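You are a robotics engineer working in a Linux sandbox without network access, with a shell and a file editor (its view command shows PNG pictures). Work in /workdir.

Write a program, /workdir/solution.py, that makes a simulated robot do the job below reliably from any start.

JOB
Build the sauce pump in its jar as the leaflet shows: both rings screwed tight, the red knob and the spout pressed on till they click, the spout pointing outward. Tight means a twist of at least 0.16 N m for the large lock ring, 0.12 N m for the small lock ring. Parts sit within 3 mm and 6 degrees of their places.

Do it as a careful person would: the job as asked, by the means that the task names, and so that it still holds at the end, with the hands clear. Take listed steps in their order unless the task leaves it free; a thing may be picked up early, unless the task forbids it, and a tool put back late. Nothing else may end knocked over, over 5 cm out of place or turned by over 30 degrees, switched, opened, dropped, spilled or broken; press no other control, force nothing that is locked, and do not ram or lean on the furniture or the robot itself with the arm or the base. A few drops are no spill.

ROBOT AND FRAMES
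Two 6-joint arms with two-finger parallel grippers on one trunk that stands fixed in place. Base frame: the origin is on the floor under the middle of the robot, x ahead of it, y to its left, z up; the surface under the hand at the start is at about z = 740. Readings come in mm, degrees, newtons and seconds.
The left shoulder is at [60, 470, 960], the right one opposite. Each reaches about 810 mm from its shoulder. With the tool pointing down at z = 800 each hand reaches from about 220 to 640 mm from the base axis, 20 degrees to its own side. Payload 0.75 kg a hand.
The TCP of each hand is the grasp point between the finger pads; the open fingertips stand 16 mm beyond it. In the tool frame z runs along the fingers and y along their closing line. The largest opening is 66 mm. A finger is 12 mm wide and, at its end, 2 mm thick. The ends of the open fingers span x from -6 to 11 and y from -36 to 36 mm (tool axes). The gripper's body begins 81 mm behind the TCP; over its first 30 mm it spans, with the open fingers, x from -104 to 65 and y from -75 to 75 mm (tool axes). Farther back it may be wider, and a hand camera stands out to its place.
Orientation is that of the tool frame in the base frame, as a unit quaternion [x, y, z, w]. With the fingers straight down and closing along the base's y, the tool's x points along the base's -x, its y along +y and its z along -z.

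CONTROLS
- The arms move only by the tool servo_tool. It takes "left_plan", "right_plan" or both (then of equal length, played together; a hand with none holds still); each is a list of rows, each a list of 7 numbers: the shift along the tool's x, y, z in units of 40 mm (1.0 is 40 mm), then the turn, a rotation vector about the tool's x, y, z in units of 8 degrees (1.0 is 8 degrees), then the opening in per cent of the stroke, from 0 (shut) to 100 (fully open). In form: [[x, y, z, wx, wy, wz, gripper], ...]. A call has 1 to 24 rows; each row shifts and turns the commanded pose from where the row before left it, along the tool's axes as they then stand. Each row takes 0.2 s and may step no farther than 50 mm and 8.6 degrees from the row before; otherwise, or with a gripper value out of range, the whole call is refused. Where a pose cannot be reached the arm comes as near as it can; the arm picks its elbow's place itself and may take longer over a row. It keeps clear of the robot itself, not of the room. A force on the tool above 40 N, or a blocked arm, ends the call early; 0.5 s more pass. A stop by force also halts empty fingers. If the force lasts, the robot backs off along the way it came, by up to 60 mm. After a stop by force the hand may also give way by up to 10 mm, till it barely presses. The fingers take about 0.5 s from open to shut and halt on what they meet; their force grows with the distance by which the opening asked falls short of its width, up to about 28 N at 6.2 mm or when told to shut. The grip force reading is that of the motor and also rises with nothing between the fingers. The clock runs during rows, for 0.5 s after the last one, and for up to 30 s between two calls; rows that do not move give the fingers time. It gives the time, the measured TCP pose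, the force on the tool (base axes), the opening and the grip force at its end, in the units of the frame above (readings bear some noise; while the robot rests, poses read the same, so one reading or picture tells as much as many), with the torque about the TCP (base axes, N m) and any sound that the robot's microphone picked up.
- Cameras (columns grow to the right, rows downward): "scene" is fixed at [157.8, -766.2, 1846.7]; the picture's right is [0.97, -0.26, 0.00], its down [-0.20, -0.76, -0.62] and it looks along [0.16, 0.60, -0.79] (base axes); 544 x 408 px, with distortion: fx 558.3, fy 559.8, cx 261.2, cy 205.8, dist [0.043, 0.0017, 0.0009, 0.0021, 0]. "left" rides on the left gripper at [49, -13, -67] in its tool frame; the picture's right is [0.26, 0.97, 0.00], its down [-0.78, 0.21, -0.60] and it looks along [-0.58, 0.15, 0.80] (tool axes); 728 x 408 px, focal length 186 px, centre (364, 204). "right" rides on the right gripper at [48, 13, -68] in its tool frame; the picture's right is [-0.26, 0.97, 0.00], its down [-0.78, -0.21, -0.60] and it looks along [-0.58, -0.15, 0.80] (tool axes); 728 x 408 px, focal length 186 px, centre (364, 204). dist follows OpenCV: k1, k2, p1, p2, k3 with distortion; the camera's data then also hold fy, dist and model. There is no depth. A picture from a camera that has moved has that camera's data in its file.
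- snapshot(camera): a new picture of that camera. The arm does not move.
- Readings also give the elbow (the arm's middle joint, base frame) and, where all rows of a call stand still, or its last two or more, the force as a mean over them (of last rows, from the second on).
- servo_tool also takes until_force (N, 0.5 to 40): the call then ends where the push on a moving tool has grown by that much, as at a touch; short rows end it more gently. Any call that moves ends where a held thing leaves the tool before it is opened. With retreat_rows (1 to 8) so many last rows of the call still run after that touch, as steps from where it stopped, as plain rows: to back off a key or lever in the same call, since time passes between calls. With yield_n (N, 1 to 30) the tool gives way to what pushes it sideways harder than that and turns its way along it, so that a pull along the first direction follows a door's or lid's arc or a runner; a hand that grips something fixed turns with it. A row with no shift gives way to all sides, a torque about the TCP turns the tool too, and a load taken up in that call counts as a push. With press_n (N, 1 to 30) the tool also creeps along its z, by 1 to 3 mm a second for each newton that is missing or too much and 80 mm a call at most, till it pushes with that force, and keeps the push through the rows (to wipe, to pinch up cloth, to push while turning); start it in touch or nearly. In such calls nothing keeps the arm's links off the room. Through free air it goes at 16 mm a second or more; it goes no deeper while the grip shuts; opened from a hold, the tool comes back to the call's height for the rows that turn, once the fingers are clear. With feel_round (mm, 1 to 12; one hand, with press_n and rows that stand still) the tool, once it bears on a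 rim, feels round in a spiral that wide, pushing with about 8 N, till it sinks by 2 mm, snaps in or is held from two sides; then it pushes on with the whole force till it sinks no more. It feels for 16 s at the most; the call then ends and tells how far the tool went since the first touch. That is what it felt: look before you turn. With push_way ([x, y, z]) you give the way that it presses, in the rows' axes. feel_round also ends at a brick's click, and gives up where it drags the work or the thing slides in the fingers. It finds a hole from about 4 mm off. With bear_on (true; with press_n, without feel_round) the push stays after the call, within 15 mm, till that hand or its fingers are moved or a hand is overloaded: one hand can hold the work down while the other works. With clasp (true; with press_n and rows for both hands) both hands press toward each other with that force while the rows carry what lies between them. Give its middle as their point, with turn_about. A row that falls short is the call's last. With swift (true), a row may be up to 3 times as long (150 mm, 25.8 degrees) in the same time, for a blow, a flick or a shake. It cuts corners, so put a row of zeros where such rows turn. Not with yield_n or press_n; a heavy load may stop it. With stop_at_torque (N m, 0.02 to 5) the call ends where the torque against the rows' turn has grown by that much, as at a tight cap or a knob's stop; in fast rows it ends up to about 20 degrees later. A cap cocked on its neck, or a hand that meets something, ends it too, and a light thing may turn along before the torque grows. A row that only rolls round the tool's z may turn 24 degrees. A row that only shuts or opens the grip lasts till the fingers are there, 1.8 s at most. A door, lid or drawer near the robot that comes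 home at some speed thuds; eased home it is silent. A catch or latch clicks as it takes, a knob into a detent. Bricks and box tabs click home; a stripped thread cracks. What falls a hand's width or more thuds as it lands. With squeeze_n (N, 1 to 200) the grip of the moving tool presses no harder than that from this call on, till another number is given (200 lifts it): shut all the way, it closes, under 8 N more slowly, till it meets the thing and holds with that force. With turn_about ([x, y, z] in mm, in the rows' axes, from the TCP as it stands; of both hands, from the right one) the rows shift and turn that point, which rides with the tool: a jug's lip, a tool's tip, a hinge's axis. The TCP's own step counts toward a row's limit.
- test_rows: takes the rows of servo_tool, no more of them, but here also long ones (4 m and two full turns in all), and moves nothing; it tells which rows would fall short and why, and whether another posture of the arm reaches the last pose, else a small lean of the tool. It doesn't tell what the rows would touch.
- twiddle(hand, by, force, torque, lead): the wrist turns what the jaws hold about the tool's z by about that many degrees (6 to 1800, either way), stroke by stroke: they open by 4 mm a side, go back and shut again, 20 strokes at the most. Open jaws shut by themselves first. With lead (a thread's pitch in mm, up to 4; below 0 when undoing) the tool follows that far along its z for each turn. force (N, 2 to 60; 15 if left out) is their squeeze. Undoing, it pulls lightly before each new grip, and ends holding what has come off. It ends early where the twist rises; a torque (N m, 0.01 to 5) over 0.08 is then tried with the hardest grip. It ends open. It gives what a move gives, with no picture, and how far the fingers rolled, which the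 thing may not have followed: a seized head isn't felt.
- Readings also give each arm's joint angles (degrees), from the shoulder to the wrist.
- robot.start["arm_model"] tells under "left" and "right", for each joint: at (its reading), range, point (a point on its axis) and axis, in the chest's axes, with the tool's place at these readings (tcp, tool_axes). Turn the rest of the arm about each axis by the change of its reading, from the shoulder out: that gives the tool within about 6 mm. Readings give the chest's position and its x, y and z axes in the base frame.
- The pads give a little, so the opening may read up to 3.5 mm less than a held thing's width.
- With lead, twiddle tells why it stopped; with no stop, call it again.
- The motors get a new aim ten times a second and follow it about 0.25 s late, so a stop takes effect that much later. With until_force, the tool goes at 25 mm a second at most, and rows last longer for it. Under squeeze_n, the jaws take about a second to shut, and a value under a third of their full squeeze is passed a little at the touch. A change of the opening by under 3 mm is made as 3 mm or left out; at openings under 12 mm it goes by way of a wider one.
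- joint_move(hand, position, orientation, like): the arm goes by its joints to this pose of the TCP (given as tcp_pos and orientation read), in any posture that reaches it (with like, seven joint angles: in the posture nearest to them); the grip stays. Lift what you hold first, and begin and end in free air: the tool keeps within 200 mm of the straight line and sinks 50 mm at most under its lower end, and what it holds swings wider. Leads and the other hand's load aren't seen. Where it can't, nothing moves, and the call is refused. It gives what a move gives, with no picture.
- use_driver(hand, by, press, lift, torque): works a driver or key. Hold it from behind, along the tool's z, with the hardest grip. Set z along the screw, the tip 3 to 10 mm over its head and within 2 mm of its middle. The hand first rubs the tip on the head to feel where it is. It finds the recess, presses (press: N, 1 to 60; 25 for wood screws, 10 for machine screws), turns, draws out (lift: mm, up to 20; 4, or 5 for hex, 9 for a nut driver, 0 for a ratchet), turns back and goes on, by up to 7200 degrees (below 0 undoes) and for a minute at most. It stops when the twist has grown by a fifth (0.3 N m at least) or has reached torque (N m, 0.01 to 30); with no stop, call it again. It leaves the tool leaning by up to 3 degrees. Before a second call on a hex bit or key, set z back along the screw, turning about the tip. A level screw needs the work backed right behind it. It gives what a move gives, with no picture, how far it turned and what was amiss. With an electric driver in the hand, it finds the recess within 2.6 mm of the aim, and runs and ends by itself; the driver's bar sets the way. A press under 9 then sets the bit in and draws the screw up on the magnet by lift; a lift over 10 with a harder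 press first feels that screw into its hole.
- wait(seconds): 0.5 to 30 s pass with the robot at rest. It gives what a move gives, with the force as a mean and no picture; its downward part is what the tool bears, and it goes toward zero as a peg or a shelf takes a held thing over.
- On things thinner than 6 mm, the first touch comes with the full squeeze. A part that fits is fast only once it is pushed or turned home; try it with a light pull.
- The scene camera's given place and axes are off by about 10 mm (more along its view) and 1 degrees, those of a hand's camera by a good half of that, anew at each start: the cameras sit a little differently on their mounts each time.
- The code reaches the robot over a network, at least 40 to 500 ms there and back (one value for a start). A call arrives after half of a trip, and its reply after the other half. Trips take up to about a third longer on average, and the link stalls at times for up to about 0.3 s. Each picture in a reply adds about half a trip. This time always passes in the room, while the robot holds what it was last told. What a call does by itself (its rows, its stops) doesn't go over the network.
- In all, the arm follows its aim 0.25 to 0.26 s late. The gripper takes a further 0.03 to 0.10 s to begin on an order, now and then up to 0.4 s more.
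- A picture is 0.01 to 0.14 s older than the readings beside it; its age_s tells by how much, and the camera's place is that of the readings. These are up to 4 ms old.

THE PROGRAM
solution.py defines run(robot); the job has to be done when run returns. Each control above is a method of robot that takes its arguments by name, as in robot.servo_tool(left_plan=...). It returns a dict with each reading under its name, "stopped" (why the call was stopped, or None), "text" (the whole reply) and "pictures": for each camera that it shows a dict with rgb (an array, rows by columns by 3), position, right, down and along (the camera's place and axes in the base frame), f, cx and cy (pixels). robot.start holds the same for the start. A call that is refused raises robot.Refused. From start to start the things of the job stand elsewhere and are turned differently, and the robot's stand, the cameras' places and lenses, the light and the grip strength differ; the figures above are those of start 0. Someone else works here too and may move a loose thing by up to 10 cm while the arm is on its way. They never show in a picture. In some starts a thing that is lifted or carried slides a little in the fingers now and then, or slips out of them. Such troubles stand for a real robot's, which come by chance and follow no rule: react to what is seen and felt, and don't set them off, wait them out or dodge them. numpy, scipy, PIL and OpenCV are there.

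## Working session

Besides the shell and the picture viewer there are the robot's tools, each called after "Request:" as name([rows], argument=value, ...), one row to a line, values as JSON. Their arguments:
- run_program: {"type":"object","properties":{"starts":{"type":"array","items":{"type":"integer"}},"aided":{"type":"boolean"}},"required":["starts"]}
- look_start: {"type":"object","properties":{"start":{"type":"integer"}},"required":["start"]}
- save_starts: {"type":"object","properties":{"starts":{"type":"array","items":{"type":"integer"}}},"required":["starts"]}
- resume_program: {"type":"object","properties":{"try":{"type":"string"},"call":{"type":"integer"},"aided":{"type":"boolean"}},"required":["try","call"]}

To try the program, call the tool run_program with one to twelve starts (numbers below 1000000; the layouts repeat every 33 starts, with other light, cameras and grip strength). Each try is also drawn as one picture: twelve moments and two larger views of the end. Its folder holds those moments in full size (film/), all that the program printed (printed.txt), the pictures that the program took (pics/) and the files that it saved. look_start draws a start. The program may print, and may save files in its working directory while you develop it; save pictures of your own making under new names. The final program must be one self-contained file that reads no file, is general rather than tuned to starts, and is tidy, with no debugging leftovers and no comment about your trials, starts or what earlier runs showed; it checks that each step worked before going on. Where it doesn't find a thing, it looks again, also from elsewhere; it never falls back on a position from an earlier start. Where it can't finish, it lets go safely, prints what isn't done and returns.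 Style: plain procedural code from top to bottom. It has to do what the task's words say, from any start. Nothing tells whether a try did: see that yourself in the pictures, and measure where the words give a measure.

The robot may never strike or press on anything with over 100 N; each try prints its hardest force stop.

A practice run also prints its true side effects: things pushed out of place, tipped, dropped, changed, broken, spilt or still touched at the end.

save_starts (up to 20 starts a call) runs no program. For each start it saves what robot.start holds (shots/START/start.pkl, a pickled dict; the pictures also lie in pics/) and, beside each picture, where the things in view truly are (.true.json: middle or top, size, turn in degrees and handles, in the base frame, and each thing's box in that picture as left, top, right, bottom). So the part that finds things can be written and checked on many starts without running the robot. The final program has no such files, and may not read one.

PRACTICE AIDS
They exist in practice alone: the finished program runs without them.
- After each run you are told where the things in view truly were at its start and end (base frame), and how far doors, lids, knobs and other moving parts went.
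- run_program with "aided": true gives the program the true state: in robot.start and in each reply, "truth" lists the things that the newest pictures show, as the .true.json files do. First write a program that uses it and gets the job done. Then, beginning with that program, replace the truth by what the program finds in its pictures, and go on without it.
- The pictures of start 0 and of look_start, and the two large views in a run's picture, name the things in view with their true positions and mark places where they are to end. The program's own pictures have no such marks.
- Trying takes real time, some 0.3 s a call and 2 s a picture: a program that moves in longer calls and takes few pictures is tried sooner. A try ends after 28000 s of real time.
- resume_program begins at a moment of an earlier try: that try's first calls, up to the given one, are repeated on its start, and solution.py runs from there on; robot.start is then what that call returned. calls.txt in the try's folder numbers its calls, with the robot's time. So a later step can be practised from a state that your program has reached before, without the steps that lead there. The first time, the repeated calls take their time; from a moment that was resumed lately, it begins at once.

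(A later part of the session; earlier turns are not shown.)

```bash
cd /workdir; ls src dev runs | head -150; wc -l src/*
```

```text
dev:
aid.py
ba.py
build.sh
dimfit.py
e1.py
e10.py
e11.py
e12.py
e13.py
e14.py
e15.py
e16.py
e17.py
e18.py
e2.py
e3.py
e4.py
e5.py
e6.py
e7.py
e8.py
e9.py
fitkin.py
ins.py
joints.py
layouts.py
lg.sh
lib0.py
lib1.py
offl.py
par.sh
prep.py
prep2.py
rec.py
res.sh
rows.py
show.py
sim.py
t1.py
t10.py
t11.py
t12.py
t13.py
t14.py
t2.py
t20.py
t21.py
t22.py
t23.py
t24.py
t25.py
t26.py
t27.py
t28.py
t29.py
t3.py
t30.py
t31.py
t32.py
t33.py
t34.py
t35.py
t36.py
t37.py
t38.py
t39.py
t4.py
t5.py
t6.py
t7.py
t8.py
t9.py
tr.py
wrap.py
zoom.py

runs:
003_start4
004_start26
005_start26
006_start26
007_start0
007_start26
008_start0
008_start26
009_start0
010_start0
011_start5
012_start0
012_start11
012_start26
012_start3
013_start0
014_start0
015_start0
016_start0
017_start0
018_start0
019_start0
020_start0
021_start0
022_start0
023_start0
024_start0
025_start3
026_start26
027_start100
027_start101
027_start99
028_start102
028_start103
028_start104
028_start105
028_start106
028_start107
028_start108
028_start109
028_start110
028_start111
029_start112
029_start113
029_start114
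029_start115
029_start116
029_start117
029_start118
029_start119
029_start120
029_start121
030_start122
030_start123
030_start124
030_start125
030_start126
030_start127
030_start128
030_start129
030_start130
030_start131
031_start99
032_start99
033_start99
034_start99
035_start100
035_start103
035_start104
035_start99
036_start100
036_start102
  155 src/a_kin.py
  102 src/a_shapes.py
  161 src/b_cam.py
   79 src/c_calib.py
  184 src/d_move.py
  198 src/e_plan.py
  213 src/f_find.py
  215 src/g_hand.py
  113 src/h_jar.py
  290 src/i_build.py
 1710 total
```

```bash
cd /workdir; cat src/a_kin.py src/a_shapes.py src/b_cam.py
```

```text
"""Builds the sauce pump in its jar, step by step as the leaflet shows.

Lengths are in mm. A pose is a 4 x 4 matrix in the base frame. "True" poses are
the readings corrected by the joint offsets that the hand cameras reveal.
"""
from functools import cache
from itertools import islice

import cv2
import numpy as np
from scipy import ndimage
from scipy.spatial import ConvexHull, cKDTree
from scipy.spatial.transform import Rotation

HANDS = ("left", "right")
UPPER_ARM, ELBOW_OFFSET, FOREARM, HAND = np.hypot(300, 60), np.arctan2(60, 300), 300.0, 200.0
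JOINT_LOW = np.radians([-170, -100, 6, -170, 12, -170])
JOINT_HIGH = np.radians([170, 68, 172, 170, 123, 170])
STROKE = 66.0
UP = np.array([0.0, 0.0, 1.0])

state = {"table": 740.0}
arms = {hand: {} for hand in HANDS}
places = {}
built = []


# ---------------------------------------------------------------- geometry

def turn(axis, angle):
    i, j = [(1, 2), (2, 0), (0, 1)][axis]
    matrix = np.eye(3)
    matrix[i, i] = matrix[j, j] = np.cos(angle)
    matrix[j, i] = np.sin(angle)
    matrix[i, j] = -matrix[j, i]
    return matrix


def make_pose(position, rotation=np.eye(3)):
    pose = np.eye(4)
    pose[:3, :3], pose[:3, 3] = rotation, position
    return pose


def upright(x, y, z, yaw=0.0):
    return make_pose([x, y, z], turn(2, yaw))


def inverse(pose):
    return make_pose(-pose[:3, :3].T @ pose[:3, 3], pose[:3, :3].T)


def shifted(pose, shift):
    return make_pose(pose[:3, 3] + shift, pose[:3, :3])


def small_pose(values):
    return make_pose(values[:3], cv2.Rodrigues(np.array(values[3:6], float))[0])


def nudge(frame, values):
    return frame @ small_pose(values) @ inverse(frame)


def apply(pose, points):
    return np.asarray(points) @ pose[:3, :3].T + pose[:3, 3]


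def unit(vectors):
    return vectors / np.maximum(np.linalg.norm(vectors, axis=-1, keepdims=True), 1e-9)


def wrap(angle):
    return (angle + np.pi) % (2 * np.pi) - np.pi


def yaw_of(pose):
    return np.arctan2(pose[1, 0], pose[0, 0])


def tilt_of(pose):
    return np.degrees(np.arccos(np.clip(pose[2, 2], -1, 1)))


def pointing(heading, lean=0.0, roll=0.0):
    """Tool axes: fingers down, leaning toward heading (degrees), the camera behind them."""
    return turn(2, np.radians(heading)) @ turn(1, np.radians(180 - lean)) @ turn(2, np.radians(roll))


def robust_fit(residuals, values, spread, scales, prior=None):
    """Gauss-Newton with Cauchy weights of the given scales and a Gaussian prior."""
    values, spread = np.array(values, float), np.asarray(spread, float)
    prior = values.copy() if prior is None else prior
    for scale in scales:
        miss = residuals(values)
        slopes = np.array([(residuals(values + step) - miss) / 1e-4 for step in np.diag(spread * 1e-4)]).T
        weights = 1 / (scale ** 2 + miss ** 2)
        normal = slopes.T @ (slopes * weights[:, None]) + np.eye(len(values))
        values -= spread * np.linalg.solve(normal, slopes.T @ (miss * weights) + (values - prior) / spread)
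    return values, spread * np.sqrt(np.diag(np.linalg.inv(normal)))


# ---------------------------------------------------------------- the arms

def forward(hand, joints):
    forearm = turn(2, joints[0]) @ turn(1, joints[1] + joints[2])
    rotation = forearm @ turn(2, joints[3]) @ turn(1, joints[4]) @ turn(2, joints[5])
    return make_pose(elbow_of(hand, joints) + FOREARM * forearm[:, 2] + HAND * rotation[:, 2], rotation)


def elbow_of(hand, joints):
    slope = joints[1] + ELBOW_OFFSET
    way = [np.sin(slope) * np.cos(joints[0]), np.sin(slope) * np.sin(joints[0]), np.cos(slope)]
    return arms[hand]["shoulder"] + UPPER_ARM * np.array(way)


def joints_for(hand, pose):
    wrist = pose[:3, 3] - HAND * pose[:3, 2] - arms[hand]["shoulder"]
    span = min(np.linalg.norm(wrist), UPPER_ARM + FOREARM)
    waist = np.arctan2(wrist[1], wrist[0])
    rise = np.arccos(np.clip((UPPER_ARM ** 2 + span ** 2 - FOREARM ** 2) / (2 * UPPER_ARM * span), -1, 1))
    bend = np.arccos(np.clip((span ** 2 - UPPER_ARM ** 2 - FOREARM ** 2) / (2 * UPPER_ARM * FOREARM), -1, 1))
    shoulder = np.arctan2(np.hypot(*wrist[:2]), wrist[2]) - rise - ELBOW_OFFSET
    elbow = bend + ELBOW_OFFSET
    rest = (turn(2, waist) @ turn(1, shoulder + elbow)).T @ pose[:3, :3]
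    return np.array([waist, shoulder, elbow, np.arctan2(rest[1, 2], rest[0, 2]),
                     np.arccos(np.clip(rest[2, 2], -1, 1)), np.arctan2(rest[2, 1], -rest[2, 0])])


def readings_for(hand, pose):
    """The joint readings at which the hand truly has this pose."""
    return joints_for(hand, shifted(pose, -arms[hand]["base"])) - arms[hand]["offsets"]


def reach_margin(hand, pose):
    """Degrees to the nearest joint limit or to the stretched elbow; below 0 out of reach."""
    joints = readings_for(hand, pose)
    stretch = joints[2] + min(arms[hand]["offsets"][2], 0) - ELBOW_OFFSET - np.radians(11)
    return np.degrees(min(stretch, (joints - JOINT_LOW).min(), (JOINT_HIGH - joints).min()))


def read_pose(reply, hand):
    return make_pose(reply[hand + "_tcp_pos"], Rotation.from_quat(reply[hand + "_orientation"]).as_matrix())


def true_pose(hand, joints=None):
    joints = arms[hand]["joints"] if joints is None else joints
    return shifted(forward(hand, joints + arms[hand]["offsets"]), arms[hand]["base"])


def camera_pose(picture):
    axes = np.column_stack([picture["right"], picture["down"], picture["along"]])
    return make_pose(picture["position"], Rotation.from_matrix(axes).as_matrix())


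# ---------------------------------------------------------------- shapes

def outline(half_x, half_y, corner, z, x=0.0):
    """A closed rectangle with round corners, lying level."""
    angles = (np.arange(33) + 0.5) * np.pi / 16
    way = np.column_stack([np.cos(angles), np.sin(angles)])
    flat = np.sign(way) * [half_x - corner, half_y - corner] + corner * 1.003 * way + [x, 0]
    return np.column_stack([flat, np.full(33, float(z))])


def circle(radius, z, x=0.0):
    return outline(radius, radius, radius, z, x)


def solid(low, high):
    """The convex body between two rings of corners, with its planes: the sides first, then both ends."""
    if np.allclose(low[0], low[-1]):
        low, high = low[:-1], high[:-1]
    normals = np.cross(np.roll(low, -1, 0) - low + np.roll(high, -1, 0) - high, high - low)
    ends = [np.cross(ring[len(ring) // 4] - ring[0], ring[len(ring) // 2] - ring[0]) for ring in (low, high)]
    normals, through = unit(np.vstack([normals, *ends])), np.vstack([low, low[0], high[0]])
    normals *= np.sign(((through - (low + high).mean(0) / 2) * normals).sum(1))[:, None]
    return {"rings": (low, high), "planes": np.column_stack([normals, -(normals * through).sum(1)])}


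def slab(half_x, half_y, corner, low, high, x=0.0):
    return solid(outline(half_x, half_y, corner, low, x), outline(half_x, half_y, corner, high, x))


def post(radius, low, high, x=0.0):
    return slab(radius, radius, radius, low, high, x)


def pipe(radius, start, end):
    axes = Rotation.align_vectors(np.subtract(end, start), UP)[0].as_matrix()
    return solid(*(circle(radius, 0) @ axes.T + point for point in (start, end)))


def block(x, y, z):
    return solid(*(np.array([[x[i], y[j], height] for i, j in ((0, 0), (1, 0), (1, 1), (0, 1))], float) for height in z))


def rims(*solids):
    return [np.vstack([ring, ring[:1]]) for piece in solids for ring in piece["rings"]]


def make_shape(solids, lines=(), sides=None, clear=(), **more):
    """solids hide what is behind them, clear ones only stand in the way; lines and sides show as edges."""
    bulk = [*solids, *clear]
    corners = np.vstack([ring for piece in bulk for ring in piece["rings"]])
    return {"solids": solids, "lines": list(lines), "sides": solids if sides is None else sides, "bulk": bulk,
            "corners": corners, "middle": (corners.min(0) + corners.max(0)) / 2, "channels": np.float32([1, 1, 0.6]), **more}


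def turned_shape(steps, hole=None, **more):
    """A round part from its steps, each (radius, low, high), and the hole in its top."""
    solids = [post(*step) for step in steps]
    return make_shape(solids, rims(*solids) + ([circle(hole, steps[-1][2])] if hole else []), **more)


def ball_shape(radius):
    return make_shape([post(0.85 * radius, 0, 2 * radius)], sides=[], mirror=radius, channels=np.float32([0, 2, 1]))


LARGE_TUBE, SMALL_TUBE, TUBE_TOP = -30.0, 36.3, 132.0
SPOUT_BEND = [(0, 0, 33), (0, 0, 48), (3.5, 0, 56.5), (12, 0, 60), (47, 0, 60), (56, 0, 56.5), (68.5, 0, 40)]

SHAPES = {
    "jar": make_shape([slab(80, 55, 19, 0, 10.2)], rims(slab(80, 55, 19, 0, 10.2)) + [outline(69.4, 44.4, 12, 112)],
                      clear=[slab(70, 45, 12, 0, 112)]),
    "body": make_shape([slab(52, 21, 11, 0, 14), post(18, 14, TUBE_TOP, LARGE_TUBE), post(11.5, 14, TUBE_TOP, SMALL_TUBE)],
                       [outline(52, 21, 11, 14), circle(18, TUBE_TOP, LARGE_TUBE), circle(14.8, TUBE_TOP, LARGE_TUBE),
                        circle(11.5, TUBE_TOP, SMALL_TUBE), circle(8.9, TUBE_TOP, SMALL_TUBE)], []),
    "large ball": ball_shape(9.5),
    "small ball": ball_shape(7),
    "spring": turned_shape([(13.7, 0, 45)]),
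    "rod": make_shape([post(14.7, 0, 10), post(5, 10, 113.5)], rims(post(14.7, 0, 10)) + [circle(3.7, 115)]),
    "lid": make_shape([slab(72, 47, 13.5, 5, 9), slab(57, 25, 12, 9, 22, -1)],
                      rims(slab(72, 47, 13.5, 5, 9)) + [outline(57, 25, 12, 22, -1), circle(18.8, 22, LARGE_TUBE),
                                                        circle(12.2, 22, SMALL_TUBE)], [], clear=[slab(66, 41, 10, 0, 5)]),
    "bush": turned_shape([(14, 0, 7.3), (17.5, 7.3, 10.7), (8.6, 10.7, 22.7)], 5.5),
    "large ring": turned_shape([(23.5, 0, 28)], 10.1),
    "small ring": turned_shape([(16.7, 0, 15)], 12.2),
    "first collar": turned_shape([(12, 0, 10.3)], 5.3),
    "second collar": turned_shape([(12, 0, 10.3)], 5.3),
    "spout": make_shape([post(7.5, 0, 16), post(11.5, 16, 31)] + [pipe(6, *ends) for ends in zip(SPOUT_BEND, SPOUT_BEND[1:])],
                        rims(post(11.5, 16, 31)) + [circle(7.5, 0)]),
    "knob": make_shape([post(19.8, 0, 16.5), solid(circle(19.8, 16.5), circle(9, 21.5))], rims(post(19.8, 0, 16.5)),
                       [post(19.8, 0, 16.5)]),
    "drying block": make_shape([slab(80, 25, 6, 0, 20)], rims(slab(80, 25, 6, 0, 20)), []),
}
ROUND = [name for name in SHAPES if name not in ("jar", "body", "lid", "spout", "drying block")]

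# Sections of a finger from its tip back: z, then x from back to front, then y from the inner face out.
FINGER = [(15, -1.2, 8.1, 0, 1.5), (-25, -15.6, 16.4, 3.9, 19.3), (-42, -22, 21, 5.6, 29), (-60, -28, 21, 7.3, 29),
          (-81, -28, 20, 7.3, 29)]
FINGER_EDGES = [(-24.44, 6.37, -50), (-1.13, 0, 14.71), (8.05, 0.17, 15.13), (8.05, 1.38, 15.13), (16.26, 19.19, -25)]
PAD = np.array([2.0, 0, 11])
# The bulky parts of a hand: its camera, its body and its wrist.
PALM = [block((28, 66), (-34, 34), (-81, -56)), block((-104, 65), (-75, 75), (-150, -81)), block((-45, 45), (-45, 45), (-240, -150))]


# ---------------------------------------------------------------- pictures

def place_view(view):
    view["tool"] = true_pose(view["hand"], view["joints"])
    view["pose"] = view["tool"] @ arms[view["hand"]]["mount"]
    return view


def pixel_rays(view, pixels):
    flat = (np.asarray(pixels, float) - view["centre"]) / view["f"]
    return unit(np.concatenate([flat, np.ones_like(flat[..., :1])], -1))


def project(view, points):
    local = (points - view["pose"][:3, 3]) @ view["pose"][:3, :3]
    return local[..., :2] / np.maximum(local[..., 2:], 1e-3) * view["f"] + view["centre"]


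def sample(image, pixels):
    pixels = pixels.astype(np.float32)
    return cv2.remap(image, pixels[..., 0], pixels[..., 1], cv2.INTER_LINEAR, borderMode=cv2.BORDER_REPLICATE)


def tones(view):
    """The picture as log brightness, green over red and green over blue."""
    if "tones" not in view:
        red, green, blue = np.log(cv2.GaussianBlur(view["rgb"].astype(np.float32), (0, 0), 0.6) + 25).transpose(2, 0, 1)
        view["tones"] = np.dstack([0.3 * red + 0.5 * green + 0.2 * blue, green - red, green - blue])
    return view["tones"]


@cache
def finger_solids(width):
    solids = []
    for side in (1, -1):
        rings = [np.array([[x, side * (width / 2 + y), z] for x, y in
                           ((back, inner), (front, inner), (front, outer), (back, outer))])
                 for z, back, front, inner, outer in FINGER]
        solids += [solid(low, high) for low, high in zip(rings[1:], rings)]
    return solids


def mask_of(view, things):
    """1 where the picture shows something else than the things, each given as (pose, solids)."""
    mask = np.ones(view["rgb"].shape[:2], np.uint8)
    for pose, solids in things:
        for piece in solids:
            corners = apply(pose, np.vstack(piece["rings"]))
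            corners = project(view, corners[(corners - view["pose"][:3, 3]) @ view["pose"][:3, 2] > 1])
            if len(corners):
                cv2.fillConvexPoly(mask, cv2.convexHull(np.clip(corners, -9000, 9000).round().astype(np.int32)), 0)
    return cv2.erode(mask, np.ones((7, 7)))


def finger_mask(view):
    if "clear" not in view:
        view["clear"] = mask_of(view, [(view["tool"], finger_solids(view["width"]))])
    return view["clear"]


# ---------------------------------------------------------------- fitting shapes to edges

def hidden(points, eye, solids, margin):
    """Which points have one of the convex solids, grown by the margin, between them and the eye."""
    result = np.zeros(len(points), bool)
    for piece in solids:
        normals, offsets = piece["planes"][:, :3], piece["planes"][:, 3] - margin
        here, there = points @ normals.T + offsets, normals @ eye + offsets
        share = here / np.where(here == there, 1e-9, here - there)
        result |= np.where(here > there, share, 0).max(1).clip(0) < np.where(here <= there, share, 1).min(1).clip(None, 1)
    return result


def along(line, spacing):
    """Evenly spaced points of a polyline, with its direction at each."""
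    lengths = np.r_[0, np.cumsum(np.linalg.norm(np.diff(line, axis=0), axis=1))]
    count = int(np.clip(lengths[-1] / spacing, 2, 70))
    places = (np.arange(count) + 0.5) / count * lengths[-1]
    before, after = (np.array([np.interp(places + step, lengths, axis) for axis in line.T]).T for step in (-0.5, 0.5))
    return np.hstack([(before + after) / 2, unit(after - before)])


def visible_edges(shape, pose, view, names):
    """Points and directions of the shape's edges that the view can show, in the shape's frame."""
    eye = apply(inverse(pose), view["pose"][:3, 3])
    spacing = max(1.5, 3 * np.linalg.norm(eye - shape["middle"]) / view["f"])
    lines = list(shape["lines"])
    for piece in shape["sides"]:
        low, high = piece["rings"]
        facing = piece["planes"][:-2] @ np.r_[eye, 1] > 0
        lines += [np.array([low[k], high[k]]) for k in np.flatnonzero(facing != np.roll(facing, 1))]
    if "mirror" in shape:
        axis = unit(unit(eye - shape["middle"]) + pose[2, :3])
        lines.append(shape["middle"] + shape["mirror"] * (0.6 * axis + Rotation.align_vectors(axis, UP)[0].apply(circle(0.8, 0))))
    edges = np.vstack([along(line, spacing) for line in lines])
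    if "mirror" not in shape:
        edges = edges[~hidden(edges[:, :3], eye, shape["solids"], -0.25)]
    for name, (place, solids) in {"fingers": (view["tool"], finger_solids(view["width"])), **view["things"]}.items():
        if name not in names:
            local = inverse(place)
            edges = edges[~hidden(apply(local @ pose, edges[:, :3]), apply(local, view["pose"][:3, 3]), solids, 0.7)]
    pixels = project(view, apply(pose, edges[:, :3]))
    return edges[((pixels > 3) & (pixels < np.array(view["rgb"].shape[1::-1]) - 4)).all(1)]


def edge_profiles(shape, pose, view, names, reach, frame):
    """For each edge point: how its picture moves with the pose, and the contrast across the edge."""
    edges = visible_edges(shape, pose, view, names)
    points = edges[:, :3]
    pixels = project(view, apply(pose, points))
    way = unit(project(view, apply(pose, points + 0.1 * edges[:, 3:])) - pixels)
    across = way[:, ::-1] * [1, -1]
    slopes = [((project(view, apply(pose @ nudge(frame, step), points)) - pixels) * across).sum(1) / 1e-4
              for step in np.eye(6) * 1e-4]
    steps = np.arange(-2 * reach - 1, 2 * reach + 2) / 2
    if len(points) == 0:
        return np.zeros((0, 6)), np.zeros((0, len(steps) - 2))
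    places = pixels[:, None] + across[:, None] * steps[:, None]
    values = sum(sample(tones(view), places + shift * way[:, None]) for shift in (-1, 0, 1)) / 3
    return np.array(slopes).T, np.linalg.norm((values[:, 2:] - values[:, :-2]) * shape["channels"], axis=2)


def fit_edges(shape, poses, views, spread, names, search=20, frame=np.eye(4)):
    """Moves the shape of the named things, posed for each view, onto the edges in the pictures.

    spread is how far it may be off, along and about the frame's axes. Returns the
    correction, the share of edge points that were found, and their number.
    """
    spread, moved = np.asarray(spread, float) + 1e-6, np.zeros(6)
    random = np.random.default_rng(0)
    for stage, reach in enumerate((search, 5, 4) if search else (5, 4)):
        found = [edge_profiles(shape, pose @ nudge(frame, moved), view, names, reach, frame)
                 for pose, view in zip(poses, views)]
        slopes, contrast = np.vstack([f[0] for f in found]) * spread, np.vstack([f[1] for f in found])
        if len(slopes) < 8:
            return np.eye(4), 0.0, 0
        strength = contrast ** 2 / (contrast ** 2 + 0.07 ** 2)
        rows, offsets, guess = np.arange(len(slopes)), np.arange(-2 * reach, 2 * reach + 1) / 2, np.zeros(6)
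        if search and stage == 0:
            some = rows[:: 1 + len(rows) // 400]
            crowd = np.zeros((1, 6))
            for width, blur in ((1, reach / 4), (0.4, reach / 6), (0.15, reach / 12), (0.05, 1)):
                smooth = ndimage.gaussian_filter1d(strength, blur) - ndimage.gaussian_filter1d(strength, 4 * blur + 4)
                smooth[:, [0, -1]] = 0
                crowd = np.vstack([crowd, np.resize(crowd, (900, 6)) + width * random.normal(size=(900, 6))])
                columns = np.clip(2 * (crowd @ slopes[some].T + reach) + 0.5, 0, 4 * reach).astype(int)
                crowd = crowd[np.argsort(0.002 * (crowd ** 2).sum(1) - smooth[some, columns].mean(1))[:20]]
            guess = crowd[0]
        for scale in (1.5, 1.0, 0.7, 0.7):
            weighted = np.sqrt(contrast) * np.exp(-0.5 * ((offsets - (slopes @ guess)[:, None]) / (1.5 * scale)) ** 2)
            weighted[:, 1:-1] *= (contrast[:, 1:-1] >= contrast[:, 2:]) & (contrast[:, 1:-1] > contrast[:, :-2])
            best = weighted[:, 1:-1].argmax(1) + 1
            before, peak, after = (contrast[rows, best + k] for k in (-1, 0, 1))
            target = offsets[best] + np.clip(0.25 * (after - before) / np.maximum(2 * peak - before - after, 1e-6), -0.3, 0.3)
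            support = strength[rows, best] / (1 + ((target - slopes @ guess) / scale) ** 2) ** 2
            weights = support * 0.5
            guess = np.linalg.solve(slopes.T @ (slopes * weights[:, None]) + np.eye(6), slopes.T @ (weights * target) - moved / spread)
        moved += guess * spread
    return nudge(frame, moved), support.mean(), len(support)
```

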